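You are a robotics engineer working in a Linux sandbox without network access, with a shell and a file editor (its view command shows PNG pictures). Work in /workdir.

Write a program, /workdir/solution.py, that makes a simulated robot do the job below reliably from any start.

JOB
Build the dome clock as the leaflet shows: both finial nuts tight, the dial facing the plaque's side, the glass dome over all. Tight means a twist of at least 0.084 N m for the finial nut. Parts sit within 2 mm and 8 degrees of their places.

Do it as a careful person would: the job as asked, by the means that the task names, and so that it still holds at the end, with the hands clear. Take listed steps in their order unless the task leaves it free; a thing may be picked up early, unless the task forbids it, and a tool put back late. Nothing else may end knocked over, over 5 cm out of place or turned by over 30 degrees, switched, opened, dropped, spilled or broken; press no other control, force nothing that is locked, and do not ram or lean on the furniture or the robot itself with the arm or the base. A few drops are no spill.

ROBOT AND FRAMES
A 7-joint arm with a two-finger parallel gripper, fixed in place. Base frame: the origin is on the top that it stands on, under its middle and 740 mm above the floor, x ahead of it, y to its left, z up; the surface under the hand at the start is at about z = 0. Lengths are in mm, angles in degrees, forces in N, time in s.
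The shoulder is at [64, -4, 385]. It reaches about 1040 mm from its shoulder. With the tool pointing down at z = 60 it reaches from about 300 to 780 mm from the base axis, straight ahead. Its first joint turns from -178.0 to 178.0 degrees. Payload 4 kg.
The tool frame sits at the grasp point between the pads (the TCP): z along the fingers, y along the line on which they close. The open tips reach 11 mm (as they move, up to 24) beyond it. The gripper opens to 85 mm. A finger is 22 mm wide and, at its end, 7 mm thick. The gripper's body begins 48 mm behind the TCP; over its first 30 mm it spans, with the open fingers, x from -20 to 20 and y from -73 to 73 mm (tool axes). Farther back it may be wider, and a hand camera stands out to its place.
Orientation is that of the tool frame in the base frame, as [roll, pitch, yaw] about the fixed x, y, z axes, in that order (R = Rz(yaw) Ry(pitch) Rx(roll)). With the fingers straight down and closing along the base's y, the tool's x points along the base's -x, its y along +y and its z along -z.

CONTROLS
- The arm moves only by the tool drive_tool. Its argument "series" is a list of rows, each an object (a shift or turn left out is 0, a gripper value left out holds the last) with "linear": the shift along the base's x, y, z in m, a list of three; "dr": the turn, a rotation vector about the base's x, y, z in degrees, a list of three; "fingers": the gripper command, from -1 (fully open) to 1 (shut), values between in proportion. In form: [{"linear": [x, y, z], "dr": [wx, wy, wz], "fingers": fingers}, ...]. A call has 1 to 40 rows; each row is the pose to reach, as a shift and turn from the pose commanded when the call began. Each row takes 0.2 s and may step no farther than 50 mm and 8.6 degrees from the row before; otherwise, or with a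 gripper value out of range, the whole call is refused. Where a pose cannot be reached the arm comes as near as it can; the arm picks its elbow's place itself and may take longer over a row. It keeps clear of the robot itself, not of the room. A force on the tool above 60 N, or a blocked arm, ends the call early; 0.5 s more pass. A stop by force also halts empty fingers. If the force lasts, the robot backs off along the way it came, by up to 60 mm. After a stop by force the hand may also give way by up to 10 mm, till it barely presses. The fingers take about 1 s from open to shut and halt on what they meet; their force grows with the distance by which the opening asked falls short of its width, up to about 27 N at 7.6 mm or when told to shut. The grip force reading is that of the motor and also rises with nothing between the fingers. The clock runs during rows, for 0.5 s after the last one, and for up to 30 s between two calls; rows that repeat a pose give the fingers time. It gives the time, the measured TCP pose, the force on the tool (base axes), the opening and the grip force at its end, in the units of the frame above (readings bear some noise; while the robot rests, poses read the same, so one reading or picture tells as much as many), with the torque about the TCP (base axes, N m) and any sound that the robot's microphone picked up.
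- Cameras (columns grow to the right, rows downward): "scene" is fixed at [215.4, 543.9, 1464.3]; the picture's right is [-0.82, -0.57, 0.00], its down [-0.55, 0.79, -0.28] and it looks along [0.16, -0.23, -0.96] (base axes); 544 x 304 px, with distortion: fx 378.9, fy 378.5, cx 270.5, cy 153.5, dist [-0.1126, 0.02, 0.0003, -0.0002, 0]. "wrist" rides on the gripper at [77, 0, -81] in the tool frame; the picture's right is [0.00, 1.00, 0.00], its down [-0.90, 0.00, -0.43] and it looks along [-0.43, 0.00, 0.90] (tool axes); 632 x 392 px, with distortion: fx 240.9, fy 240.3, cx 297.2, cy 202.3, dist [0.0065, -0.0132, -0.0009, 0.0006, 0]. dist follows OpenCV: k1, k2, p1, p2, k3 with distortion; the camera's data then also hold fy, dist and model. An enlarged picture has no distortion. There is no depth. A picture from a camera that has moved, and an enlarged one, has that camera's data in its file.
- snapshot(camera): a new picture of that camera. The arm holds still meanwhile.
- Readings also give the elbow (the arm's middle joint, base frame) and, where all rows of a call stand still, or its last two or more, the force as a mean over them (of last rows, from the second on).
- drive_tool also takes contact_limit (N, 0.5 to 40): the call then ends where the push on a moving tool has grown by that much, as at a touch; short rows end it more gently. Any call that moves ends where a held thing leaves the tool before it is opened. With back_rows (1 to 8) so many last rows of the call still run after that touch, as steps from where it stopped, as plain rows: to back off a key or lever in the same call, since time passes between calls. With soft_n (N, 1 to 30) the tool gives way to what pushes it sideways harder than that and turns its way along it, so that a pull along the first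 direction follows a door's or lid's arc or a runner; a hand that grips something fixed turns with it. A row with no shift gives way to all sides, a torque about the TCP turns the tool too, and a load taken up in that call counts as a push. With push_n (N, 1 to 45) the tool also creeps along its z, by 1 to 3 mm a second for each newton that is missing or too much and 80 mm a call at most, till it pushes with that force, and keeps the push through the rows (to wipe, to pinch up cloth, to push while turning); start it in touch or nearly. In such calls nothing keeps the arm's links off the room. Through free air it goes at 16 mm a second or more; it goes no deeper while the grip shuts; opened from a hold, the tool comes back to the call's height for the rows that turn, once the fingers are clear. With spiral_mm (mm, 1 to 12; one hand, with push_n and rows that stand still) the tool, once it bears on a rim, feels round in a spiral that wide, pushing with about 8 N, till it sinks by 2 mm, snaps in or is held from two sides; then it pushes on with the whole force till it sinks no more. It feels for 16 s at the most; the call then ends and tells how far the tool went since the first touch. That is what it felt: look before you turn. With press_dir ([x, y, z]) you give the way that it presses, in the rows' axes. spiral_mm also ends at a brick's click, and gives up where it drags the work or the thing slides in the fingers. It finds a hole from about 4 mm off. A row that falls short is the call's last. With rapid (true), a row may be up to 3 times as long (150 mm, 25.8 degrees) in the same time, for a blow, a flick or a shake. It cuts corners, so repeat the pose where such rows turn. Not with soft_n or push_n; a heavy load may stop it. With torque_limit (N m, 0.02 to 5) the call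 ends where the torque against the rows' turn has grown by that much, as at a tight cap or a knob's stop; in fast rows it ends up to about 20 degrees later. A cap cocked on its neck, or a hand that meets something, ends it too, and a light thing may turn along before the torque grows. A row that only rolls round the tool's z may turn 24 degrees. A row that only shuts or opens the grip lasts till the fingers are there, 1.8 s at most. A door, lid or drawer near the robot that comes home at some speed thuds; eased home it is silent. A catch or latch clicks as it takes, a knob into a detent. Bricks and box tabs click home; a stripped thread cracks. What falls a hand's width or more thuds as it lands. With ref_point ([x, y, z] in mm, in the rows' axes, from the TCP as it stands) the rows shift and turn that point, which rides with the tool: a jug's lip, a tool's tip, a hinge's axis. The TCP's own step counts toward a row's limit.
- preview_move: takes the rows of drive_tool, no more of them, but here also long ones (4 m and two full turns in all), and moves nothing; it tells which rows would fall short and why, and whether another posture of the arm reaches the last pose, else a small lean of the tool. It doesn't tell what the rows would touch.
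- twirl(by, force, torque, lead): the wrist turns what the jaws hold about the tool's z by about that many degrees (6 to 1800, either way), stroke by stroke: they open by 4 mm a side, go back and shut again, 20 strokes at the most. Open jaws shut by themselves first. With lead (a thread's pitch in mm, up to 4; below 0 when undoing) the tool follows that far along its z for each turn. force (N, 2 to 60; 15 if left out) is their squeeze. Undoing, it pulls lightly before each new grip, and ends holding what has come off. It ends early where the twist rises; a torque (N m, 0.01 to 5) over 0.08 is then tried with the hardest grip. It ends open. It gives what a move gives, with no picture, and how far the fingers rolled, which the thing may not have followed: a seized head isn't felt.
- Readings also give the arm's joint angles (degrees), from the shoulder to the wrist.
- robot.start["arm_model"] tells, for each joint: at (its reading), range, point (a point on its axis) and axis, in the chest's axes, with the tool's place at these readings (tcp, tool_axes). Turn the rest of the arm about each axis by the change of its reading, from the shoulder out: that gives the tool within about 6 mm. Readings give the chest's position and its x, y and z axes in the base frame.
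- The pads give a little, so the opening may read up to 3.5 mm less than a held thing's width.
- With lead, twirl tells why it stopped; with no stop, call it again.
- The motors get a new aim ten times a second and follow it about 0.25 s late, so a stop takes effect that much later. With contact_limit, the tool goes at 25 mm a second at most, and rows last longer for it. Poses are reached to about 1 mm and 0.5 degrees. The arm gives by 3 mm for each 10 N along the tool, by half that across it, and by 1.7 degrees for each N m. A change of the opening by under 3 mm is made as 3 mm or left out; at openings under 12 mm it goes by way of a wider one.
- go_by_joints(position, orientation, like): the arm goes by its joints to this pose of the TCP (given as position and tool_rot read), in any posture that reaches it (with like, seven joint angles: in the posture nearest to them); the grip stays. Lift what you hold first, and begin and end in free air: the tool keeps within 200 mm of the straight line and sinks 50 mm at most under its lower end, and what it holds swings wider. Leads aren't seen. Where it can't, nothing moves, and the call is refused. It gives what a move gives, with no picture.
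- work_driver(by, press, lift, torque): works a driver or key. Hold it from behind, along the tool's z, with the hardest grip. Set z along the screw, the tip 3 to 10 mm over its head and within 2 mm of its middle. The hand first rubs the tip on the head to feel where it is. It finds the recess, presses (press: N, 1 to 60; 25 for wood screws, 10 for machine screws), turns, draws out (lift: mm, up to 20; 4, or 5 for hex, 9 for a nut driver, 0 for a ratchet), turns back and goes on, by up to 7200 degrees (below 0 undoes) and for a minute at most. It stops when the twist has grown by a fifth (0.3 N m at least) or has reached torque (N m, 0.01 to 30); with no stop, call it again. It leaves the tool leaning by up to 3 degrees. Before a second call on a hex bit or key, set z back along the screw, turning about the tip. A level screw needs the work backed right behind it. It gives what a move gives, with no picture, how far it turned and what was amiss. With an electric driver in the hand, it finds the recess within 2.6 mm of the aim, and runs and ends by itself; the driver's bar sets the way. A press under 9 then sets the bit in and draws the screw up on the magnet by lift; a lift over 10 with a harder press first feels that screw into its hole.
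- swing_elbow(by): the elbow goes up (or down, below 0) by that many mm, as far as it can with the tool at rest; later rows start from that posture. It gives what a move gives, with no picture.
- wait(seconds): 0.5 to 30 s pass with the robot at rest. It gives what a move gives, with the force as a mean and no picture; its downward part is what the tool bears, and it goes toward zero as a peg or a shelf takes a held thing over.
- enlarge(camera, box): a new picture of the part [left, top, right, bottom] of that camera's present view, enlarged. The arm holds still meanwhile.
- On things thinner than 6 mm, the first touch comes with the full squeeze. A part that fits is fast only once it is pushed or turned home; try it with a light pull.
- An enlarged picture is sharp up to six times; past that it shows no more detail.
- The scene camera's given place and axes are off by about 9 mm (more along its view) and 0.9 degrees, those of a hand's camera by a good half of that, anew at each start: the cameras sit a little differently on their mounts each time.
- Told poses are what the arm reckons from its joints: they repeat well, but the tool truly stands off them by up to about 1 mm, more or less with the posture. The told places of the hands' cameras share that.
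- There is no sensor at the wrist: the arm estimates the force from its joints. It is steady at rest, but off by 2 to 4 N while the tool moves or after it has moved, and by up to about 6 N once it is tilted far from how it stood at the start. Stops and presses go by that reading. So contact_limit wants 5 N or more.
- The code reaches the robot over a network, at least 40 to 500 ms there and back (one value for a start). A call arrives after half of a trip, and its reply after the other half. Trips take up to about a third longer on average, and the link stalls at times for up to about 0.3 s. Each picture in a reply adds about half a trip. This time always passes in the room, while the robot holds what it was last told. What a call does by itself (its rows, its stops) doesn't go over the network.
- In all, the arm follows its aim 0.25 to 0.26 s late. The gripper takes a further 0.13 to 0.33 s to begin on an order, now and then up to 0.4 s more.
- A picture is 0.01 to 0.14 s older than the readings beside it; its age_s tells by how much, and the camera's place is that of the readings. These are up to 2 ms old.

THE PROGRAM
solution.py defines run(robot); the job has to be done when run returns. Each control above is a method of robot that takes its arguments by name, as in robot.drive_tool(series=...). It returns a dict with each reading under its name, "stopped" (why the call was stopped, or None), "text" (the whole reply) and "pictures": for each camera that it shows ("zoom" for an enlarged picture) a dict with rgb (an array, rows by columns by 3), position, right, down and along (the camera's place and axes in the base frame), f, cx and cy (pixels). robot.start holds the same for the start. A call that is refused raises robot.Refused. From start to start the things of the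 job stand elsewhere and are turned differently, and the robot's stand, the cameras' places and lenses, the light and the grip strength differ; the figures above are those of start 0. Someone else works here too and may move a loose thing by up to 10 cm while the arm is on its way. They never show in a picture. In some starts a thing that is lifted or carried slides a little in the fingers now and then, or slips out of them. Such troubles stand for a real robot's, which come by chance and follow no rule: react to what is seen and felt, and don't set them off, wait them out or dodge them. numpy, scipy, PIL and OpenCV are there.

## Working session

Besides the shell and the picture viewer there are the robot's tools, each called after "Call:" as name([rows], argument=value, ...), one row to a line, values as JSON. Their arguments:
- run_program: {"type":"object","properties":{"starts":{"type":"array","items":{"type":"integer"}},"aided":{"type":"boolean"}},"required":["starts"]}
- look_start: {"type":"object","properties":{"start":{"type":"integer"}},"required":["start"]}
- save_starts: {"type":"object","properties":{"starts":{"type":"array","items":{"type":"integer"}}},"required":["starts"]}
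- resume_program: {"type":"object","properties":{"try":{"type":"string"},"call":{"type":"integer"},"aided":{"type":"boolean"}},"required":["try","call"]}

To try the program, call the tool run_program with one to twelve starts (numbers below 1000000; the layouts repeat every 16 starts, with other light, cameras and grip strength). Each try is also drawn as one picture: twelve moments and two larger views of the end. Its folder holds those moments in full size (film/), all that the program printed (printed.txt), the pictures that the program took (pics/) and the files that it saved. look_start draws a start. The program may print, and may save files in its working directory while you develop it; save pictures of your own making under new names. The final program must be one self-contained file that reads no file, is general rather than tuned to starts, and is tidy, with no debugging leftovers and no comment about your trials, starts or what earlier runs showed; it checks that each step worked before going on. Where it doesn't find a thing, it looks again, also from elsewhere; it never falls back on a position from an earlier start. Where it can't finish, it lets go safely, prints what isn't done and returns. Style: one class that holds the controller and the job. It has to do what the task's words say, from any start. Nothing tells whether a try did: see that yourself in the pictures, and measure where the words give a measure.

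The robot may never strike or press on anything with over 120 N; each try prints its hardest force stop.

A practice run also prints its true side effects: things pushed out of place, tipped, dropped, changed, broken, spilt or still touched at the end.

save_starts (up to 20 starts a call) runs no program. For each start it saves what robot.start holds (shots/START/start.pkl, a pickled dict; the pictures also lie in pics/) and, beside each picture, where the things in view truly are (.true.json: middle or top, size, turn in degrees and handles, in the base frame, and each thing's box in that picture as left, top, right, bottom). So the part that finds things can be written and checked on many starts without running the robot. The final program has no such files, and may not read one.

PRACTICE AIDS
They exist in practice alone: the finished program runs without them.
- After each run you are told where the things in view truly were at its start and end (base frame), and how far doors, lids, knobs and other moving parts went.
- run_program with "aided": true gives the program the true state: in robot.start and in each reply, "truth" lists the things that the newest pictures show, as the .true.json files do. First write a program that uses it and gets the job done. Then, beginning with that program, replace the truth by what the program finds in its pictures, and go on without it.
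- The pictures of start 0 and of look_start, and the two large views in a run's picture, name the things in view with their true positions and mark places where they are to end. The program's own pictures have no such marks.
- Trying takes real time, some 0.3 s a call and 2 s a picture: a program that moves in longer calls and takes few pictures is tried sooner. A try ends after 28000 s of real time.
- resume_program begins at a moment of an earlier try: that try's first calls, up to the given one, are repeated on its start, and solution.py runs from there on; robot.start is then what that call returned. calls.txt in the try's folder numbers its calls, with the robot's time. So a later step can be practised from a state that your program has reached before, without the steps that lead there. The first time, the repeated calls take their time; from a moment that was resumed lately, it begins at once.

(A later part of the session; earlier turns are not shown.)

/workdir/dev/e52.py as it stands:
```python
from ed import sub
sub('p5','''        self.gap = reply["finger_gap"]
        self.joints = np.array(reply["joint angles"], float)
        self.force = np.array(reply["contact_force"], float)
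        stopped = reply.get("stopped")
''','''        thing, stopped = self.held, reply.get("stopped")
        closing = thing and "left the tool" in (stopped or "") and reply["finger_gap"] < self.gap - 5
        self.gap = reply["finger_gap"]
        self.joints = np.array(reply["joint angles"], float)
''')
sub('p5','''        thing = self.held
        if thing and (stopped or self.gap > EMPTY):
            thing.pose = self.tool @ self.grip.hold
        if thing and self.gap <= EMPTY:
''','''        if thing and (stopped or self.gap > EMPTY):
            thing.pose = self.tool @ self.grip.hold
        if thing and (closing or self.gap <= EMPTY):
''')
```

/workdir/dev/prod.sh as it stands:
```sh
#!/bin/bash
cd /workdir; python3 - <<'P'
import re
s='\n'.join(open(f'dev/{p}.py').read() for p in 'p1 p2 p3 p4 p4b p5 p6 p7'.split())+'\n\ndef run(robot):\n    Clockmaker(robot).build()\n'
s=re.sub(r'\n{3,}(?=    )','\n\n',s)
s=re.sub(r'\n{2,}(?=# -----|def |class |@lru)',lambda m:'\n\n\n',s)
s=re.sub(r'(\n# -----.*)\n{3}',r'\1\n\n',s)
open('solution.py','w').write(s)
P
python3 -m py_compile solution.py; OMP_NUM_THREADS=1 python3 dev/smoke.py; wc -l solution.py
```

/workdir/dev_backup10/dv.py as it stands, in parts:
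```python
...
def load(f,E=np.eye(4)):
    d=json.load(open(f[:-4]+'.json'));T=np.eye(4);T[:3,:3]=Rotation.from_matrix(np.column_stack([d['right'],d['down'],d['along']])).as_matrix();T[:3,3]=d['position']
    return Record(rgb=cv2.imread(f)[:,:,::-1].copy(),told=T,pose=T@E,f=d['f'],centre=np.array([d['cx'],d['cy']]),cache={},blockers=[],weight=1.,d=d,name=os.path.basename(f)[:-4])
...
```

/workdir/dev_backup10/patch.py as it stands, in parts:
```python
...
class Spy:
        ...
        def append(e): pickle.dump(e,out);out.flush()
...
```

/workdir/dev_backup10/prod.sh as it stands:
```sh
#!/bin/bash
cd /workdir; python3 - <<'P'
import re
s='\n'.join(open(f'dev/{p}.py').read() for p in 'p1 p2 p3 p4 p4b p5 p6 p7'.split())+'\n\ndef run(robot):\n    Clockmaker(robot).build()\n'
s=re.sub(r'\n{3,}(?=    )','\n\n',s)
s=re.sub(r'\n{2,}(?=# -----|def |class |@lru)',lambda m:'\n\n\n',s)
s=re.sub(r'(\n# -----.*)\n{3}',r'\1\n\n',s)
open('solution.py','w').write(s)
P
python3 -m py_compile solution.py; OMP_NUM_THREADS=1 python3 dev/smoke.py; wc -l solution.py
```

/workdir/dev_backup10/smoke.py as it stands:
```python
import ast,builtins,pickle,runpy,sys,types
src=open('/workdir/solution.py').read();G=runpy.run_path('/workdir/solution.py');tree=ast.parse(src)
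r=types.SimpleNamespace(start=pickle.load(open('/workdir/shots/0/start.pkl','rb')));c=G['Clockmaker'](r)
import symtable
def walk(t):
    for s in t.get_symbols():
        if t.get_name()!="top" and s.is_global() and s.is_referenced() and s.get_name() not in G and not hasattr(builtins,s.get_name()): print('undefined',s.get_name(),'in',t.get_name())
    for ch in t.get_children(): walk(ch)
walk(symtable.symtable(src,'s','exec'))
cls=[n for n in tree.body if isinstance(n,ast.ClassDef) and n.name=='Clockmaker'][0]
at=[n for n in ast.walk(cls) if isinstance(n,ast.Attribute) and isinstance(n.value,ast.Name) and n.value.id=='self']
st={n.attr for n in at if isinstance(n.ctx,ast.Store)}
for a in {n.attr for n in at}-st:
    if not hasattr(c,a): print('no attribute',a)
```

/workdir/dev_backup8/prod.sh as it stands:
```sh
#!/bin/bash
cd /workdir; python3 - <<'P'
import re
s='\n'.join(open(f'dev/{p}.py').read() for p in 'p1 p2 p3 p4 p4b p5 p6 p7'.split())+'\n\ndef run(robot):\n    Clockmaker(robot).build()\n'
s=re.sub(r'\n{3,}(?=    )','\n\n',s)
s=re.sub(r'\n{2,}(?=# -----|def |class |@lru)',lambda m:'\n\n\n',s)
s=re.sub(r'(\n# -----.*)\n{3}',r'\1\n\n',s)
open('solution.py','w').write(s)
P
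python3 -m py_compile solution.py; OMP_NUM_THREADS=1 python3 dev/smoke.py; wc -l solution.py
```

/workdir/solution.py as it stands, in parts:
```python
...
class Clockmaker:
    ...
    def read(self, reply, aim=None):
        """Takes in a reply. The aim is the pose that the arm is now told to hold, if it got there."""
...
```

```bash
cd /workdir && (cd dev && python3 e52.py) && bash dev/prod.sh && grep -n "def read" -A 26 solution.py && OMP_NUM_THREADS=1 python3 - <<'P'
import runpy,pickle,types,numpy as np
G=runpy.run_path('solution.py')
st=pickle.load(open('shots/0/start.pkl','rb'))
for gap,stopped in ((44,None),(18,'the held thing left the tool; x'),(43,'the held thing left the tool'),(43.5,'force'),(0,None)):
    c=G['Clockmaker'](types.SimpleNamespace(start=st))
    t=G['Thing'](G['MOVEMENT'],np.eye(4));c.things.append(t);c.held=t;c.grip=G['Record'](hold=np.eye(4),width=44);c.gap=44
    r=dict(st);r['finger_gap']=gap;r['stopped']=stopped
    try: print(gap,stopped,'->',c.read(r,c.aim),c.held is not None)
    except G['Trouble'] as e: print(gap,stopped,'-> TROUBLE',e,c.held,len(c.lost))
P
python3 -m pyflakes solution.py 2>/dev/null | head; cp solution.py prod_v3.py
```

```text
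2072 solution.py
999:    def read(self, reply, aim=None):
1000-        """Takes in a reply. The aim is the pose that the arm is now told to hold, if it got there."""
1001-        self.tool = shift(reply["position"] - self.datum)
1002-        self.tool[:3, :3] = Rotation.from_euler("xyz", reply["tool_rot"], degrees=True).as_matrix()
1003-        thing, stopped = self.held, reply.get("stopped")
1004-        closing = thing and "left the tool" in (stopped or "") and reply["finger_gap"] < self.gap - 5
1005-        self.gap = reply["finger_gap"]
1006-        self.joints = np.array(reply["joint angles"], float)
1007-        if aim is not None and not stopped and np.linalg.norm(aim[:3, 3] - self.tool[:3, 3]) > 5:
1008-            stopped = "it fell short"
1009-        if stopped and aim is not None:
1010-            self.shunned.append(aim)
1011-        self.aim = self.tool if stopped or aim is None else aim
1012-        if thing and (stopped or self.gap > EMPTY):
1013-            thing.pose = self.tool @ self.grip.hold
1014-        if thing and (closing or self.gap <= EMPTY):
1015-            self.held = self.grip = None
1016-            self.lose(thing)
1017-            raise Trouble(f"the {thing.kind.name} slipped out of the fingers")
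1018-        return stopped
1019-
1020-    def glide(self, goal, step=25.0, **options):
1021-        """Moves the tool along a straight line. Returns why it was stopped, if it was."""
1022-        way, rotation = goal[:3, 3] - self.aim[:3, 3], twist(self.aim, goal)
1023-        count = min(38, int(max(np.linalg.norm(way) / step, np.linalg.norm(rotation) / 6)) + 1)
1024-        shares = np.minimum(np.arange(1, count + 3) / count, 1)
1025-        rows = [{"linear": (way * s / 1000).tolist(), "dr": (rotation * s).tolist()} for s in shares]
44 None -> None True
18 the held thing left the tool; x -> TROUBLE the movement slipped out of the fingers None 1
43 the held thing left the tool -> the held thing left the tool True
43.5 force -> force True
0 None -> TROUBLE the movement slipped out of the fingers None 1
```

Call:
run_program(starts=[217,218,219,220,221,222,223,224,225,226,227,228], aided=false)

```text
start 217: the program ran to its end; ended at 3876 s after 1863 calls; force stops 0; side effects: none; picture: runs/037_start217/film.png
truly, at the start (base frame, mm): dome clock base middle [465.0, 194.0, 50.0], turned -137.0 degrees; guard cup middle [288.0, 357.0, 7.0], turned -43.0 degrees; pendulum carrier middle [642.0, 220.0, 27.0], turned -55.0 degrees; pendulum ball middle [524.0, 484.0, 8.0], turned -21.0 degrees; pendulum ball middle [351.0, 232.0, 8.0], turned -20.0 degrees; pendulum ball middle [605.0, 104.0, 8.0], turned 68.0 degrees; pendulum ball middle [483.0, 296.0, 8.0], turned -118.0 degrees; column plinth middle [577.0, 155.0, 5.0], turned -160.0 degrees; fluted column middle [730.0, 357.0, 37.0], turned -128.0 degrees; column plinth middle [734.0, 397.0, 14.0], turned 158.0 degrees; fluted column middle [684.0, 298.0, 37.0], turned -128.0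 degrees; clock platform middle [333.0, 98.0, 25.0], turned -137.0 degrees; dome clock movement middle [442.0, -51.0, 15.0], turned 105.0 degrees; dial crest middle [342.0, 24.0, 27.0], turned -137.0 degrees; glass dome middle [251.0, -114.0, 89.0], turned 92.0 degrees; finial nut middle [367.0, 281.0, 7.0], turned 63.0 degrees
truly, at the end (base frame, mm): dome clock base middle [465.0, 193.0, 50.0], turned -137.0 degrees; pendulum carrier middle [465.0, 192.0, 54.0], turned -47.0 degrees; pendulum ball middle [443.0, 192.0, 44.0], turned -45.0 degrees; pendulum ball middle [466.0, 214.0, 44.0], turned -135.0 degrees; pendulum ball middle [488.0, 191.0, 44.0], turned -35.0 degrees; pendulum ball middle [465.0, 170.0, 44.0], turned -179.0 degrees; column plinth middle [437.0, 166.0, 25.0], turned 101.0 degrees; fluted column middle [495.0, 218.0, 58.0], turned -41.0 degrees; fluted column middle [437.0, 165.0, 58.0], turned -136.0 degrees; clock platform middle [466.0, 192.0, 91.0], turned 43.0 degrees; dome clock movement middle [464.0, 193.0, 117.0], turned -137.0 degrees; dial crest middle [466.0, 191.0, 146.0], turned -137.0 degrees; glass dome middle [466.0, 192.0, 103.0], turned 152.0 degrees; finial nut middle [437.0, 166.0, 102.0], turned -113.0 degrees; finial nut middle [494.0, 218.0, 102.0], turned -70.0 degrees; movement parts board middle [353.0, 76.0, 11.0], turned -137.0 degrees
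A mishap: the guard cup slipped out of the fingers.
A mishap: the pendulum ball slipped out of the fingers.
A mishap: the platform slipped out of the fingers.
A mishap: the platform slipped out of the fingers.
A mishap: the finial nut slipped out of the fingers.
A mishap: the movement slipped out of the fingers.
A mishap: the movement slipped out of the fingers.
The clock is built.

start 218: the program ran to its end; ended at 2714 s after 1245 calls; force stops 0; side effects: none; picture: runs/037_start218/film.png
truly, at the start (base frame, mm): dome clock base middle [486.0, 269.0, 50.0], turned 0.0 degrees; guard cup middle [89.0, 344.0, 7.0], turned -58.0 degrees; pendulum carrier middle [534.0, 160.0, 29.0], turned -151.0 degrees; pendulum ball middle [318.0, 283.0, 17.0], turned 62.0 degrees; pendulum ball middle [478.0, 357.0, 8.0], turned 73.0 degrees; pendulum ball middle [376.0, 412.0, 17.0], turned 16.0 degrees; column plinth middle [368.0, 73.0, 5.0], turned 117.0 degrees; fluted column middle [246.0, 417.0, 37.0], turned -8.0 degrees; column plinth middle [278.0, 140.0, 5.0], turned 21.0 degrees; fluted column middle [320.0, 407.0, 37.0], turned -8.0 degrees; clock platform middle [663.0, 232.0, 25.0], turned 0.0 degrees; dome clock movement middle [736.0, 168.0, 36.0], turned -4.0 degrees; dial crest middle [707.0, 292.0, 27.0], turned 0.0 degrees; glass dome middle [855.0, 197.0, 89.0], turned 31.0 degrees; finial nut middle [685.0, 420.0, 7.0], turned -150.0 degrees; finial nut middle [575.0, 386.0, 7.0], turned 16.0 degrees
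truly, at the end (base frame, mm): dome clock base middle [485.0, 268.0, 50.0], turned 0.0 degrees; guard cup middle [484.0, 269.0, 27.0], turned -44.0 degrees; pendulum carrier middle [484.0, 269.0, 54.0], turned -179.0 degrees; pendulum ball middle [468.0, 284.0, 44.0], turned 0.0 degrees; pendulum ball middle [500.0, 253.0, 44.0], turned -14.0 degrees; pendulum ball middle [499.0, 284.0, 44.0], turned -89.0 degrees; column plinth middle [524.0, 269.0, 25.0], turned -141.0 degrees; fluted column middle [446.0, 269.0, 58.0], turned -52.0 degrees; column plinth middle [446.0, 269.0, 25.0], turned -4.0 degrees; fluted column middle [524.0, 269.0, 58.0], turned 5.0 degrees; clock platform middle [485.0, 269.0, 91.0], turned 0.0 degrees; dome clock movement middle [485.0, 267.0, 117.0], turned 0.0 degrees; dial crest middle [485.0, 269.0, 146.0], turned 0.0 degrees; glass dome middle [485.0, 269.0, 103.0], turned -119.0 degrees; finial nut middle [446.0, 269.0, 102.0], turned -109.0 degrees; finial nut middle [524.0, 269.0, 102.0], turned 119.0 degrees
The clock is built.

start 219: the program ran to its end; ended at 2905 s after 1358 calls; force stops 0; side effects: none; picture: runs/037_start219/film.png
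truly, at the start (base frame, mm): dome clock base middle [507.0, 145.0, 50.0], turned -120.0 degrees; guard cup middle [491.0, 307.0, 10.0], turned -58.0 degrees; pendulum carrier middle [327.0, 297.0, 29.0], turned 43.0 degrees; pendulum ball middle [485.0, 390.0, 8.0], turned 54.0 degrees; pendulum ball middle [544.0, 484.0, 8.0], turned -158.0 degrees; pendulum ball middle [694.0, 277.0, 17.0], turned 50.0 degrees; pendulum ball middle [680.0, 173.0, 8.0], turned 3.0 degrees; column plinth middle [645.0, 500.0, 5.0], turned -144.0 degrees; fluted column middle [704.0, 308.0, 37.0], turned -135.0 degrees; column plinth middle [643.0, 294.0, 14.0], turned 16.0 degrees; fluted column middle [650.0, 255.0, 37.0], turned -135.0 degrees; clock platform middle [322.0, 88.0, 25.0], turned -135.0 degrees; dome clock movement middle [461.0, -30.0, 15.0], turned 27.0 degrees; dial crest middle [333.0, 15.0, 27.0], turned -135.0 degrees; glass dome middle [276.0, -157.0, 89.0], turned -56.0 degrees; finial nut middle [441.0, 407.0, 7.0], turned -120.0 degrees
truly, at the end (base frame, mm): dome clock base middle [507.0, 144.0, 50.0], turned -120.0 degrees; pendulum ball middle [530.0, 149.0, 44.0], turned -31.0 degrees; pendulum ball middle [487.0, 138.0, 44.0], turned -101.0 degrees; pendulum ball middle [503.0, 165.0, 44.0], turned 96.0 degrees; column plinth middle [528.0, 177.0, 25.0], turned -137.0 degrees; fluted column middle [528.0, 178.0, 58.0], turned -108.0 degrees; clock platform middle [508.0, 144.0, 91.0], turned -121.0 degrees; dome clock movement middle [506.0, 145.0, 117.0], turned -120.0 degrees; dial crest middle [508.0, 144.0, 146.0], turned -120.0 degrees; glass dome middle [508.0, 145.0, 103.0], turned 4.0 degrees; finial nut middle [528.0, 178.0, 102.0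], turned 100.0 degrees; finial nut middle [488.0, 110.0, 102.0], turned -3.0 degrees; leaflet middle [682.0, 14.0, 133.0], turned -134.0 degrees; movement parts board middle [343.0, 67.0, 11.0], turned -135.0 degrees; pendulum parts board middle [612.0, 336.0, 13.0], turned -135.0 degrees
The clock is built.

start 220: the program ran to its end; ended at 4786 s after 2038 calls; force stops 0; side effects: none; picture: runs/037_start220/film.png
truly, at the start (base frame, mm): dome clock base middle [259.0, 412.0, 50.0], turned -169.0 degrees; guard cup middle [94.0, 404.0, 7.0], turned 142.0 degrees; pendulum carrier middle [116.0, 346.0, 29.0], turned -80.0 degrees; pendulum ball middle [419.0, 541.0, 8.0], turned -24.0 degrees; pendulum ball middle [326.0, 625.0, 17.0], turned 73.0 degrees; pendulum ball middle [146.0, 486.0, 8.0], turned 152.0 degrees; pendulum ball middle [274.0, 754.0, 8.0], turned 105.0 degrees; column plinth middle [369.0, 373.0, 5.0], turned -174.0 degrees; fluted column middle [367.0, 658.0, 37.0], turned -85.0 degrees; column plinth middle [452.0, 655.0, 5.0], turned -137.0 degrees; fluted column middle [373.0, 584.0, 37.0], turned -85.0 degrees; clock platform middle [265.0, 240.0, 25.0], turned -90.0 degrees; dome clock movement middle [458.0, 151.0, 27.0], turned 165.0 degrees; dial crest middle [325.0, 196.0, 27.0], turned -90.0 degrees; glass dome middle [226.0, 40.0, 89.0], turned -74.0 degrees; finial nut middle [143.0, 428.0, 7.0], turned 48.0 degrees
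truly, at the end (base frame, mm): dome clock base middle [261.0, 412.0, 50.0], turned -170.0 degrees; guard cup middle [261.0, 411.0, 27.0], turned 126.0 degrees; pendulum carrier middle [262.0, 411.0, 54.0], turned -81.0 degrees; pendulum ball middle [275.0, 429.0, 44.0], turned 94.0 degrees; pendulum ball middle [244.0, 424.0, 44.0], turned -76.0 degrees; column plinth middle [222.0, 404.0, 25.0], turned -170.0 degrees; fluted column middle [300.0, 418.0, 58.0], turned -77.0 degrees; column plinth middle [299.0, 418.0, 25.0], turned -168.0 degrees; fluted column middle [222.0, 405.0, 58.0], turned 144.0 degrees; clock platform middle [261.0, 411.0, 91.0], turned 10.0 degrees; dome clock movement middle [261.0, 414.0, 117.0], turned -170.0 degrees; dial crest middle [262.0, 411.0, 146.0], turned 10.0 degrees; glass dome middle [261.0, 412.0, 103.0], turned -26.0 degrees; finial nut middle [222.0, 405.0, 102.0], turned -52.0 degrees; finial nut middle [299.0, 418.0, 102.0], turned -69.0 degrees; movement parts board middle [295.0, 240.0, 11.0], turned -90.0 degrees
A mishap: the pendulum ball slipped out of the fingers.
A mishap: the pendulum ball slipped out of the fingers.
A mishap: the pendulum ball slipped out of the fingers.
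A mishap: the pendulum ball slipped out of the fingers.
The clock is built.

start 221: the program ran to its end; ended at 3087 s after 1287 calls; force stops 0; side effects: none; picture: runs/037_start221/film.png
truly, at the start (base frame, mm): dome clock base middle [470.0, 214.0, 50.0], turned -4.0 degrees; guard cup middle [367.0, -43.0, 7.0], turned 6.0 degrees; pendulum carrier middle [506.0, 324.0, 29.0], turned -94.0 degrees; pendulum ball middle [294.0, 234.0, 17.0], turned 86.0 degrees; pendulum ball middle [171.0, 133.0, 8.0], turned 115.0 degrees; pendulum ball middle [272.0, 321.0, 8.0], turned 53.0 degrees; pendulum ball middle [468.0, 107.0, 8.0], turned -162.0 degrees; column plinth middle [513.0, 7.0, 5.0], turned 45.0 degrees; fluted column middle [235.0, 280.0, 37.0], turned 0.0 degrees; column plinth middle [241.0, 458.0, 5.0], turned 127.0 degrees; fluted column middle [310.0, 280.0, 37.0], turned 0.0 degrees; clock platform middle [667.0, 171.0, 25.0], turned 2.0 degrees; dome clock movement middle [665.0, -18.0, 27.0], turned -13.0 degrees; dial crest middle [710.0, 232.0, 27.0], turned 2.0 degrees; glass dome middle [824.0, 207.0, 89.0], turned 8.0 degrees; finial nut middle [454.0, 5.0, 7.0], turned 18.0 degrees
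truly, at the end (base frame, mm): dome clock base middle [469.0, 214.0, 50.0], turned -4.0 degrees; guard cup middle [468.0, 215.0, 27.0], turned 35.0 degrees; pendulum carrier middle [468.0, 214.0, 54.0], turned -93.0 degrees; pendulum ball middle [451.0, 200.0, 44.0], turned -44.0 degrees; pendulum ball middle [483.0, 198.0, 44.0], turned 89.0 degrees; pendulum ball middle [454.0, 230.0, 44.0], turned 5.0 degrees; pendulum ball middle [485.0, 229.0, 44.0], turned -71.0 degrees; column plinth middle [507.0, 212.0, 25.0], turned 150.0 degrees; fluted column middle [430.0, 218.0, 58.0], turned -26.0 degrees; column plinth middle [430.0, 218.0, 25.0], turned -34.0 degrees; fluted column middle [508.0, 212.0, 58.0], turned -13.0 degrees; clock platform middle [468.0, 215.0, 91.0], turned -4.0 degrees; dome clock movement middle [468.0, 212.0, 117.0], turned -4.0 degrees; dial crest middle [468.0, 215.0, 146.0], turned -4.0 degrees; glass dome middle [468.0, 215.0, 103.0], turned 173.0 degrees; finial nut middle [508.0, 212.0, 102.0], turned -105.0 degrees
A mishap: the pendulum ball is no longer where it was.
The clock is built.

start 222: the program ran to its end; ended at 3389 s after 1572 calls; force stops 0; side effects: none; picture: runs/037_start222/film.png
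truly, at the start (base frame, mm): dome clock base middle [569.0, 95.0, 50.0], turned -164.0 degrees; guard cup middle [414.0, 230.0, 7.0], turned 52.0 degrees; pendulum carrier middle [359.0, 173.0, 29.0], turned -88.0 degrees; pendulum ball middle [554.0, 396.0, 8.0], turned -121.0 degrees; pendulum ball middle [602.0, 344.0, 17.0], turned 83.0 degrees; pendulum ball middle [492.0, 273.0, 8.0], turned 74.0 degrees; pendulum ball middle [615.0, -34.0, 8.0], turned -153.0 degrees; column plinth middle [844.0, 244.0, 5.0], turned -66.0 degrees; fluted column middle [773.0, 245.0, 37.0], turned -142.0 degrees; column plinth middle [803.0, 300.0, 9.0], turned -99.0 degrees; fluted column middle [714.0, 199.0, 37.0], turned -142.0 degrees; clock platform middle [392.0, 18.0, 25.0], turned -135.0 degrees; dome clock movement middle [375.0, -172.0, 27.0], turned -125.0 degrees; dial crest middle [404.0, -56.0, 27.0], turned -135.0 degrees; glass dome middle [251.0, -135.0, 89.0], turned -120.0 degrees; finial nut middle [285.0, 113.0, 7.0], turned -48.0 degrees
truly, at the end (base frame, mm): dome clock base middle [570.0, 95.0, 50.0], turned -165.0 degrees; pendulum ball middle [551.0, 105.0, 44.0], turned 14.0 degrees; pendulum ball middle [582.0, 113.0, 44.0], turned 153.0 degrees; pendulum ball middle [560.0, 75.0, 44.0], turned -32.0 degrees; column plinth middle [532.0, 85.0, 25.0], turned 30.0 degrees; fluted column middle [533.0, 84.0, 58.0], turned -138.0 degrees; clock platform middle [571.0, 94.0, 91.0], turned 15.0 degrees; dome clock movement middle [570.0, 97.0, 117.0], turned -165.0 degrees; dial crest middle [571.0, 94.0, 146.0], turned 15.0 degrees; glass dome middle [571.0, 94.0, 103.0], turned -75.0 degrees; finial nut middle [608.0, 105.0, 102.0], turned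 -69.0 degrees; finial nut middle [533.0, 84.0, 102.0], turned -86.0 degrees; leaflet middle [742.0, -77.0, 133.0], turned -135.0 degrees; movement parts board middle [414.0, -4.0, 11.0], turned -135.0 degrees; pendulum parts board middle [685.0, 284.0, 13.0], turned -142.0 degrees
A mishap: the pendulum carrier slipped out of the fingers.
A mishap: the pendulum ball slipped out of the fingers.
The clock is built.

start 223: the program ran to its end; ended at 2777 s after 1198 calls; force stops 0; side effects: none; picture: runs/037_start223/film.png
truly, at the start (base frame, mm): dome clock base middle [455.0, 37.0, 50.0], turned -131.0 degrees; guard cup middle [660.0, 72.0, 7.0], turned -49.0 degrees; pendulum carrier middle [579.0, 267.0, 36.0], turned -2.0 degrees; pendulum ball middle [557.0, 380.0, 8.0], turned 106.0 degrees; pendulum ball middle [499.0, 168.0, 8.0], turned 46.0 degrees; pendulum ball middle [579.0, -2.0, 8.0], turned 80.0 degrees; pendulum ball middle [587.0, -48.0, 8.0], turned 49.0 degrees; column plinth middle [524.0, -34.0, 5.0], turned 80.0 degrees; fluted column middle [679.0, 239.0, 37.0], turned -119.0 degrees; column plinth middle [506.0, 258.0, 14.0], turned 67.0 degrees; fluted column middle [642.0, 174.0, 37.0], turned -119.0 degrees; clock platform middle [322.0, -53.0, 25.0], turned -135.0 degrees; dome clock movement middle [363.0, 182.0, 27.0], turned -168.0 degrees; dial crest middle [333.0, -127.0, 27.0], turned -135.0 degrees; glass dome middle [228.0, -219.0, 89.0], turned 61.0 degrees; finial nut middle [381.0, -257.0, 7.0], turned -6.0 degrees
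truly, at the end (base frame, mm): dome clock base middle [455.0, 37.0, 50.0], turned -132.0 degrees; guard cup middle [456.0, 37.0, 27.0], turned -79.0 degrees; pendulum carrier middle [457.0, 36.0, 54.0], turned -41.0 degrees; pendulum ball middle [479.0, 38.0, 44.0], turned -5.0 degrees; pendulum ball middle [458.0, 14.0, 44.0], turned 23.0 degrees; column plinth middle [430.0, 7.0, 25.0], turned 57.0 degrees; fluted column middle [482.0, 65.0, 58.0], turned -135.0 degrees; column plinth middle [482.0, 66.0, 25.0], turned 30.0 degrees; fluted column middle [430.0, 7.0, 58.0], turned -134.0 degrees; clock platform middle [456.0, 37.0, 91.0], turned -132.0 degrees; dome clock movement middle [455.0, 38.0, 117.0], turned -132.0 degrees; dial crest middle [457.0, 37.0, 146.0], turned -131.0 degrees; glass dome middle [456.0, 37.0, 103.0], turned 121.0 degrees; finial nut middle [482.0, 66.0, 102.0], turned -23.0 degrees; finial nut middle [430.0, 7.0, 102.0], turned -21.0 degrees; movement parts board middle [343.0, -74.0, 11.0], turned -135.0 degrees
The clock is built.

start 224: the program ran to its end; ended at 3321 s after 1676 calls; force stops 0; side effects: none; picture: runs/037_start224/film.png
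truly, at the start (base frame, mm): dome clock base middle [486.0, 109.0, 50.0], turned -45.0 degrees; guard cup middle [626.0, 142.0, 7.0], turned 10.0 degrees; pendulum carrier middle [629.0, 357.0, 38.0], turned 113.0 degrees; pendulum ball middle [706.0, 404.0, 8.0], turned -39.0 degrees; pendulum ball middle [370.0, 238.0, 8.0], turned 60.0 degrees; pendulum ball middle [523.0, 470.0, 8.0], turned 22.0 degrees; pendulum ball middle [471.0, 386.0, 8.0], turned 162.0 degrees; column plinth middle [440.0, 239.0, 5.0], turned 80.0 degrees; fluted column middle [668.0, 272.0, 37.0], turned -135.0 degrees; column plinth middle [407.0, 194.0, 5.0], turned 137.0 degrees; fluted column middle [615.0, 219.0, 37.0], turned -135.0 degrees; clock platform middle [295.0, 51.0, 25.0], turned -135.0 degrees; dome clock movement middle [300.0, 298.0, 27.0], turned -152.0 degrees; dial crest middle [307.0, -22.0, 27.0], turned -135.0 degrees; glass dome middle [304.0, -209.0, 89.0], turned -170.0 degrees; finial nut middle [453.0, -45.0, 7.0], turned -30.0 degrees
truly, at the end (base frame, mm): dome clock base middle [486.0, 111.0, 50.0], turned -44.0 degrees; guard cup middle [486.0, 111.0, 27.0], turned 28.0 degrees; pendulum carrier middle [486.0, 112.0, 54.0], turned 135.0 degrees; pendulum ball middle [486.0, 90.0, 44.0], turned -162.0 degrees; pendulum ball middle [464.0, 112.0, 44.0], turned 180.0 degrees; column plinth middle [458.0, 138.0, 25.0], turned 71.0 degrees; fluted column middle [458.0, 138.0, 58.0], turned -136.0 degrees; column plinth middle [515.0, 84.0, 25.0], turned 135.0 degrees; fluted column middle [515.0, 84.0, 58.0], turned -150.0 degrees; clock platform middle [486.0, 111.0, 91.0], turned 137.0 degrees; dome clock movement middle [484.0, 110.0, 117.0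], turned -43.0 degrees; dial crest middle [486.0, 111.0, 146.0], turned 137.0 degrees; glass dome middle [486.0, 112.0, 103.0], turned -110.0 degrees; finial nut middle [514.0, 84.0, 102.0], turned 107.0 degrees; finial nut middle [458.0, 138.0, 102.0], turned -74.0 degrees; leaflet middle [635.0, -41.0, 133.0], turned -135.0 degrees
A mishap: the pendulum ball slipped out of the fingers.
A mishap: the finial nut slipped out of the fingers.
The clock is built.

start 225: the program ran to its end; ended at 3333 s after 1596 calls; force stops 0; side effects: none; picture: runs/037_start225/film.png
truly, at the start (base frame, mm): dome clock base middle [339.0, 341.0, 50.0], turned 123.0 degrees; guard cup middle [468.0, 553.0, 7.0], turned -38.0 degrees; pendulum carrier middle [703.0, 446.0, 29.0], turned 104.0 degrees; pendulum ball middle [742.0, 409.0, 8.0], turned -85.0 degrees; pendulum ball middle [621.0, 322.0, 17.0], turned -40.0 degrees; pendulum ball middle [489.0, 156.0, 8.0], turned 143.0 degrees; pendulum ball middle [551.0, 238.0, 8.0], turned 32.0 degrees; column plinth middle [513.0, 200.0, 5.0], turned -85.0 degrees; fluted column middle [671.0, 342.0, 37.0], turned -136.0 degrees; column plinth middle [460.0, 289.0, 5.0], turned 43.0 degrees; fluted column middle [617.0, 289.0, 37.0], turned -136.0 degrees; clock platform middle [268.0, 146.0, 25.0], turned -135.0 degrees; dome clock movement middle [430.0, 52.0, 30.0], turned 134.0 degrees; dial crest middle [279.0, 72.0, 27.0], turned -135.0 degrees; glass dome middle [241.0, -60.0, 89.0], turned -136.0 degrees; finial nut middle [442.0, 166.0, 7.0], turned 138.0 degrees
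truly, at the end (base frame, mm): dome clock base middle [339.0, 340.0, 50.0], turned 123.0 degrees; guard cup middle [338.0, 340.0, 27.0], turned -39.0 degrees; pendulum carrier middle [338.0, 340.0, 54.0], turned 33.0 degrees; pendulum ball middle [342.0, 361.0, 44.0], turned -17.0 degrees; pendulum ball middle [359.0, 335.0, 44.0], turned 89.0 degrees; column plinth middle [359.0, 307.0, 25.0], turned -75.0 degrees; fluted column middle [359.0, 307.0, 58.0], turned -126.0 degrees; column plinth middle [317.0, 372.0, 25.0], turned -4.0 degrees; fluted column middle [317.0, 372.0, 58.0], turned 131.0 degrees; clock platform middle [338.0, 339.0, 91.0], turned 123.0 degrees; dome clock movement middle [341.0, 341.0, 117.0], turned 123.0 degrees; dial crest middle [338.0, 339.0, 146.0], turned 123.0 degrees; glass dome middle [337.0, 340.0, 103.0], turned -69.0 degrees; finial nut middle [317.0, 373.0, 102.0], turned 103.0 degrees; finial nut middle [359.0, 307.0, 102.0], turned 118.0 degrees; movement parts board middle [289.0, 125.0, 11.0], turned -135.0 degrees
A mishap: the pendulum carrier slipped out of the fingers.
A mishap: the pendulum carrier slipped out of the fingers.
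A mishap: the column plinth is no longer where it was.
A mishap: the fluted column slipped out of the fingers.
A mishap: the finial nut slipped out of the fingers.
A mishap: the movement slipped out of the fingers.
The clock is built.

start 226: the program ran to its end; ended at 3032 s after 1297 calls; force stops 0; side effects: none; picture: runs/037_start226/film.png
truly, at the start (base frame, mm): dome clock base middle [306.0, 370.0, 50.0], turned -166.0 degrees; guard cup middle [164.0, 508.0, 7.0], turned 140.0 degrees; pendulum carrier middle [122.0, 569.0, 29.0], turned -112.0 degrees; pendulum ball middle [447.0, 681.0, 17.0], turned -103.0 degrees; pendulum ball middle [126.0, 321.0, 8.0], turned -37.0 degrees; pendulum ball middle [398.0, 507.0, 17.0], turned 57.0 degrees; pendulum ball middle [161.0, 709.0, 8.0], turned -39.0 degrees; column plinth middle [195.0, 421.0, 5.0], turned 115.0 degrees; fluted column middle [424.0, 644.0, 37.0], turned -98.0 degrees; column plinth middle [443.0, 409.0, 5.0], turned 11.0 degrees; fluted column middle [413.0, 570.0, 37.0], turned -98.0 degrees; clock platform middle [284.0, 186.0, 25.0], turned -89.0 degrees; dome clock movement middle [427.0, 318.0, 27.0], turned 98.0 degrees; dial crest middle [344.0, 143.0, 27.0], turned -89.0 degrees; glass dome middle [327.0, -8.0, 89.0], turned 160.0 degrees; finial nut middle [152.0, 219.0, 7.0], turned -165.0 degrees
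truly, at the end (base frame, mm): dome clock base middle [306.0, 370.0, 50.0], turned -166.0 degrees; guard cup middle [307.0, 370.0, 27.0], turned 109.0 degrees; pendulum carrier middle [307.0, 370.0, 54.0], turned -165.0 degrees; pendulum ball middle [318.0, 388.0, 44.0], turned 15.0 degrees; pendulum ball middle [288.0, 381.0, 44.0], turned -115.0 degrees; column plinth middle [344.0, 379.0, 25.0], turned 137.0 degrees; fluted column middle [344.0, 379.0, 58.0], turned -87.0 degrees; column plinth middle [269.0, 360.0, 25.0], turned 113.0 degrees; fluted column middle [269.0, 360.0, 58.0], turned -74.0 degrees; clock platform middle [306.0, 369.0, 91.0], turned 14.0 degrees; dome clock movement middle [306.0, 372.0, 117.0], turned -166.0 degrees; dial crest middle [307.0, 370.0, 146.0], turned 14.0 degrees; glass dome middle [306.0, 370.0, 103.0], turned -140.0 degrees; finial nut middle [268.0, 360.0, 102.0], turned -42.0 degrees; finial nut middle [344.0, 379.0, 102.0], turned -47.0 degrees; leaflet middle [578.0, 375.0, 133.0], turned -91.0 degrees
A mishap: the column plinth is no longer where it was.
The clock is built.

start 227: the program ran to its end; ended at 2919 s after 1397 calls; force stops 0; side effects: none; picture: runs/037_start227/film.png
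truly, at the start (base frame, mm): dome clock base middle [509.0, 156.0, 50.0], turned -135.0 degrees; guard cup middle [664.0, 113.0, 7.0], turned 166.0 degrees; pendulum carrier middle [455.0, 252.0, 29.0], turned -54.0 degrees; pendulum ball middle [450.0, 317.0, 8.0], turned 164.0 degrees; pendulum ball middle [756.0, 441.0, 8.0], turned -71.0 degrees; pendulum ball middle [710.0, 151.0, 8.0], turned -7.0 degrees; pendulum ball middle [690.0, 268.0, 17.0], turned 154.0 degrees; column plinth middle [412.0, 485.0, 5.0], turned -125.0 degrees; fluted column middle [760.0, 300.0, 37.0], turned -133.0 degrees; column plinth middle [536.0, 38.0, 5.0], turned -47.0 degrees; fluted column middle [709.0, 246.0, 37.0], turned -133.0 degrees; clock platform middle [356.0, 40.0, 25.0], turned -140.0 degrees; dome clock movement middle [294.0, 272.0, 27.0], turned 11.0 degrees; dial crest middle [362.0, -34.0, 27.0], turned -140.0 degrees; glass dome middle [262.0, -114.0, 89.0], turned -113.0 degrees; finial nut middle [388.0, -93.0, 16.0], turned 47.0 degrees
truly, at the end (base frame, mm): dome clock base middle [509.0, 156.0, 50.0], turned -135.0 degrees; guard cup middle [509.0, 156.0, 27.0], turned 166.0 degrees; pendulum carrier middle [509.0, 156.0, 54.0], turned -46.0 degrees; pendulum ball middle [509.0, 133.0, 44.0], turned -169.0 degrees; pendulum ball middle [494.0, 172.0, 28.0], turned 130.0 degrees; pendulum ball middle [509.0, 178.0, 44.0], turned 50.0 degrees; pendulum ball middle [531.0, 155.0, 44.0], turned -51.0 degrees; column plinth middle [412.0, 485.0, 5.0], turned -125.0 degrees; fluted column middle [760.0, 300.0, 37.0], turned -133.0 degrees; column plinth middle [536.0, 38.0, 5.0], turned -47.0 degrees; fluted column middle [709.0, 246.0, 37.0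], turned -133.0 degrees; clock platform middle [356.0, 40.0, 25.0], turned -140.0 degrees; dome clock movement middle [294.0, 272.0, 27.0], turned 11.0 degrees; dial crest middle [362.0, -34.0, 27.0], turned -140.0 degrees; glass dome middle [262.0, -114.0, 89.0], turned -113.0 degrees; finial nut middle [591.0, 53.0, 7.0], turned -30.0 degrees
A mishap: the pendulum carrier slipped out of the fingers.
A mishap: the pendulum carrier slipped out of the fingers.
A mishap: the pendulum ball is no longer where it was.
A mishap: the pendulum ball slipped out of the fingers.
A mishap: the hand cannot get at the pendulum ball.
A mishap: the hand cannot get at the pendulum ball.
A mishap: the hand cannot get at the pendulum ball.
A mishap: the hand cannot get at the pendulum ball.
A mishap: the hand cannot get at the pendulum ball.
A mishap: the hand cannot get at the pendulum ball.
A mishap: the hand cannot get at the pendulum ball.
A mishap: the hand cannot get at the pendulum ball.
A mishap: the hand cannot get at the pendulum ball.
A mishap: the hand cannot get at the pendulum ball.
Not fitted: pendulum ball, column plinth, column plinth, fluted column, fluted column, platform, finial nut, finial nut, movement, crest, glass dome.

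start 228: the program ran to its end; ended at 2815 s after 1411 calls; force stops 0; side effects: none; picture: runs/037_start228/film.png
truly, at the start (base frame, mm): dome clock base middle [532.0, 75.0, 50.0], turned 42.0 degrees; guard cup middle [820.0, 252.0, 7.0], turned -10.0 degrees; pendulum carrier middle [488.0, 311.0, 29.0], turned 64.0 degrees; pendulum ball middle [428.0, 189.0, 8.0], turned 170.0 degrees; pendulum ball middle [512.0, 215.0, 8.0], turned 100.0 degrees; pendulum ball middle [801.0, 261.0, 8.0], turned -174.0 degrees; pendulum ball middle [660.0, 206.0, 17.0], turned -30.0 degrees; column plinth middle [594.0, 251.0, 14.0], turned -126.0 degrees; fluted column middle [744.0, 191.0, 37.0], turned -136.0 degrees; column plinth middle [621.0, 15.0, 5.0], turned -27.0 degrees; fluted column middle [690.0, 139.0, 37.0], turned -136.0 degrees; clock platform middle [377.0, -22.0, 25.0], turned -136.0 degrees; dome clock movement middle [406.0, 145.0, 27.0], turned -35.0 degrees; dial crest middle [387.0, -96.0, 27.0], turned -136.0 degrees; glass dome middle [216.0, -156.0, 89.0], turned -118.0 degrees; finial nut middle [287.0, 164.0, 7.0], turned -66.0 degrees
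truly, at the end (base frame, mm): dome clock base middle [532.0, 75.0, 50.0], turned 42.0 degrees; pendulum carrier middle [532.0, 75.0, 54.0], turned 42.0 degrees; pendulum ball middle [531.0, 53.0, 44.0], turned 89.0 degrees; pendulum ball middle [533.0, 97.0, 44.0], turned -135.0 degrees; pendulum ball middle [510.0, 76.0, 44.0], turned -14.0 degrees; column plinth middle [502.0, 49.0, 25.0], turned -146.0 degrees; fluted column middle [560.0, 101.0, 58.0], turned 116.0 degrees; clock platform middle [532.0, 75.0, 91.0], turned -138.0 degrees; dome clock movement middle [533.0, 74.0, 117.0], turned 42.0 degrees; dial crest middle [531.0, 75.0, 146.0], turned -138.0 degrees; glass dome middle [532.0, 75.0, 103.0], turned -73.0 degrees; finial nut middle [561.0, 101.0, 102.0], turned 125.0 degrees; finial nut middle [503.0, 49.0, 102.0], turned 75.0 degrees; leaflet middle [706.0, -112.0, 133.0], turned -135.0 degrees; movement parts board middle [398.0, -44.0, 11.0], turned -136.0 degrees; pendulum parts board middle [653.0, 221.0, 13.0], turned -136.0 degrees
A mishap: the pendulum ball is no longer where it was.
The clock is built.
```

```bash
cd /workdir; ls runs/037_start227 runs/037_start227/film; tail -30 runs/037_start227/calls.txt | cut -c1-200; cat dev/t82.py; cat dev/sv.py
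```

```text
runs/037_start227:
calls.txt
film
film.png
pics
printed.txt
solution.py

runs/037_start227/film:
00_0s.png
01_50s.png
02_156s.png
03_250s.png
04_389s.png
05_747s.png
06_922s.png
07_1263s.png
08_1560s.png
09_1926s.png
10_2688s.png
11_2919s.png
1368 2826.8 s enlarge
1369 2831.4 s go_by_joints
1370 2835.6 s go_by_joints
1371 2839.9 s go_by_joints
1372 2841.1 s drive_tool
1373 2841.1 s enlarge
1374 2843.5 s go_by_joints
1375 2844.7 s drive_tool
1376 2844.8 s enlarge
1377 2848.7 s go_by_joints
1378 2849.9 s drive_tool
1379 2850.0 s enlarge
1380 2853.7 s go_by_joints
1381 2854.9 s drive_tool
1382 2855.0 s enlarge
1383 2858.9 s go_by_joints
1384 2860.1 s drive_tool
1385 2860.1 s enlarge
1386 2864.2 s go_by_joints
1387 2865.4 s drive_tool
1388 2865.5 s enlarge
1389 2869.8 s go_by_joints
1390 2873.4 s go_by_joints
1391 2877.1 s go_by_joints
1392 2880.7 s go_by_joints
1393 2884.5 s go_by_joints
1394 2885.7 s drive_tool
1395 2885.8 s enlarge
1396 2917.0 s drive_tool
1397 2918.6 s drive_tool
import glob,os,cv2,numpy as np,sys
ims=[]
for a in sys.argv[1:]:
    r,lo,hi,step=a.split(':')
    fs=sorted(glob.glob(f'/workdir/runs/{r}/pics/*_zoom.png'),key=lambda f:int(os.path.basename(f).split('_')[0]))
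    fs=[f for f in fs if int(lo)<=int(os.path.basename(f).split('_')[0])<=int(hi)][::int(step)]
    for f in fs:
        im=cv2.resize(cv2.imread(f),(480,298),interpolation=cv2.INTER_AREA);cv2.putText(im,r[-3:]+':'+os.path.basename(f).split('_')[0],(4,14),0,.5,(255,255,255),1);ims.append(im)
while len(ims)%4: ims.append(ims[0]*0)
cv2.imwrite('/workdir/pics/t.png',np.vstack([np.hstack(ims[i:i+4]) for i in range(0,len(ims),4)]))
exec(open('/workdir/dev/dv.py').read())
for f in ('p4','p4b'): exec(open(f'/workdir/dev/{f}.py').read())
exec(open('/workdir/dev/p5.py').read()+open('/workdir/dev/p6.py').read())
import pickle,time
def unpk(v,E=np.eye(4),name=''):
    return Record(rgb=cv2.imdecode(v['png'],1),told=v['told'],pose=v['told']@E if v['tool'] is not None else v['told'],f=v['f'],centre=v['centre'],cache={},weight=1.,name=name,
      blockers=[(hand(85,False),v['tool'],.8)] if v['tool'] is not None else [])
def SV(s,cal=True):
    f=sorted(glob.glob(f'/workdir/runs/01[234]_start{s}/survey.pkl'))[-1]
    d=pickle.load(open(f,'rb'));E=np.eye(4);d=Record(**d)
    if cal: E,d.table=pickle.load(open(f'/workdir/dev/cal{s}.pkl','rb'))
    d.E=E;d.wide=[unpk(v,E,f'w{i}') for i,v in enumerate(d.wide)];d.views=[unpk(v,E,f'{s}:{i}') for i,v in enumerate(d.views)]
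    return d
DEBUG=0
NAMES={'base':'dome clock base','platform':'clock platform','movement':'dome clock movement','crest':'dial crest'}
def offline(s):
    class R: pass
    r=R();r.start=pickle.load(open(f'/workdir/shots/{s%16}/start.pkl','rb'))
    c=Clockmaker(r);d=SV(s);c.mat,c.wood=find_mat(d.wide);c.correction=d.E;c.table=np.percentile((d.table - c.mat[:2, 3]) @ c.mat[:2, :2], [0.3, 99.7], axis=0)
    return c,d
def compare(c,truth,quiet=True):
    out=[]
    for t in c.things:
        tr=[x for x in truth if x['name']==NAMES.get(t.kind.name,t.kind.name)]
        if not tr: continue
        w=carry(t.pose,t.kind.shape.corners);m=carry(t.pose,t.kind.shape.middle)
        x=min(tr,key=lambda x:np.linalg.norm(m-x['centre']));e=m-x['centre'];tilt=angle(t.pose[:3,2],Z)
        dy=wrap(bearing(t.pose[:3,0])-x['yaw'],t.kind.period) if t.kind.period and tilt<40 else 0
        bad=np.linalg.norm(e)>2.6 or (t.kind is not BALL and abs(tilt-x['tilt'])>6) or abs(dy)>4
        if bad or not quiet: out.append(f"{t.kind.name} {m[:2].round()} e{e.round(1)} tilt {tilt:.0f}/{x['tilt']} dy {dy:.0f}")
    return out
ALL=[BASE,CUP,CARRIER,BALL,PLINTH,COLUMN,PLATFORM,NUT,MOVEMENT,CREST,DOME,LEFT_BOARD,RIGHT_BOARD,LEAFLET,STAND];KN={k.name:k for k in ALL}
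KN['x']=COLUMN
def stock(s):
    f=sorted(glob.glob(f'/workdir/runs/*_start{s}/stock.pkl'))[-1];d=Record(**pickle.load(open(f,'rb')))
    for e in d.log+getattr(d,'balls',[]): e['views']=[unpk(v,d.E) for v in e['views']]
    return d
exec(open('/workdir/dev/p5.py').read()+open('/workdir/dev/p6.py').read()+open('/workdir/dev/p7.py').read())
def restore(path,joints=None):
    """A Clockmaker from a state pickle (or a state dict in fits.pkl)."""
    s=pickle.load(open(path,'rb')) if isinstance(path,str) else path
    c=Clockmaker(Record(start=pickle.load(open('/workdir/shots/0/start.pkl','rb'))))
    for a in('correction','mat','wood','table','mount','wall','aim','tool','gap'): setattr(c,a,s[a])
    c.things=[];c.wood=tuple(c.wood)
    for n,T,seat,st in s['things']: t=Thing(KN[n],T);t.seat=seat;t.staged=st;c.things.append(t)
    if s['held'] is not None: c.held=c.things[s['held']];c.grip=Record(**s['grip'])
    q=s.get('joints')
    if q is None: q=posture(c.aim,c.joints)[0]
    if q is not None: c.joints=q
    return c
def fits(run):
    f=open(glob.glob(f'/workdir/runs/{run}*/fits.pkl')[0],'rb');L=[];P={}
    while True:
        try: e=pickle.load(f)
        except Exception: break
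        if isinstance(e,list): return e
        for v in e['views']: v['png']=P.setdefault(v['name'],v['png'])
        L.append(e)
    return L
def mkviews(e):
    return [Record(rgb=cv2.imdecode(v['png'],1),told=v['told'],pose=v['pose'],f=v['f'],centre=v['centre'],cache={},name=str(v['name']),blockers=[(hand(round(v['gap']),False),v['tool'],.8)]) for v in e['views']]
def picviews(run,a,b,c):
    out=[]
    for n in range(a,b+1):
        for f in glob.glob(f'/workdir/runs/{run}*/pics/{n:03d}_zoom.png'):
            v=load(f,c.correction);v.blockers=[(hand(85,False),v.told@inverse(c.mount),.8)];out.append(v)
    return out
```

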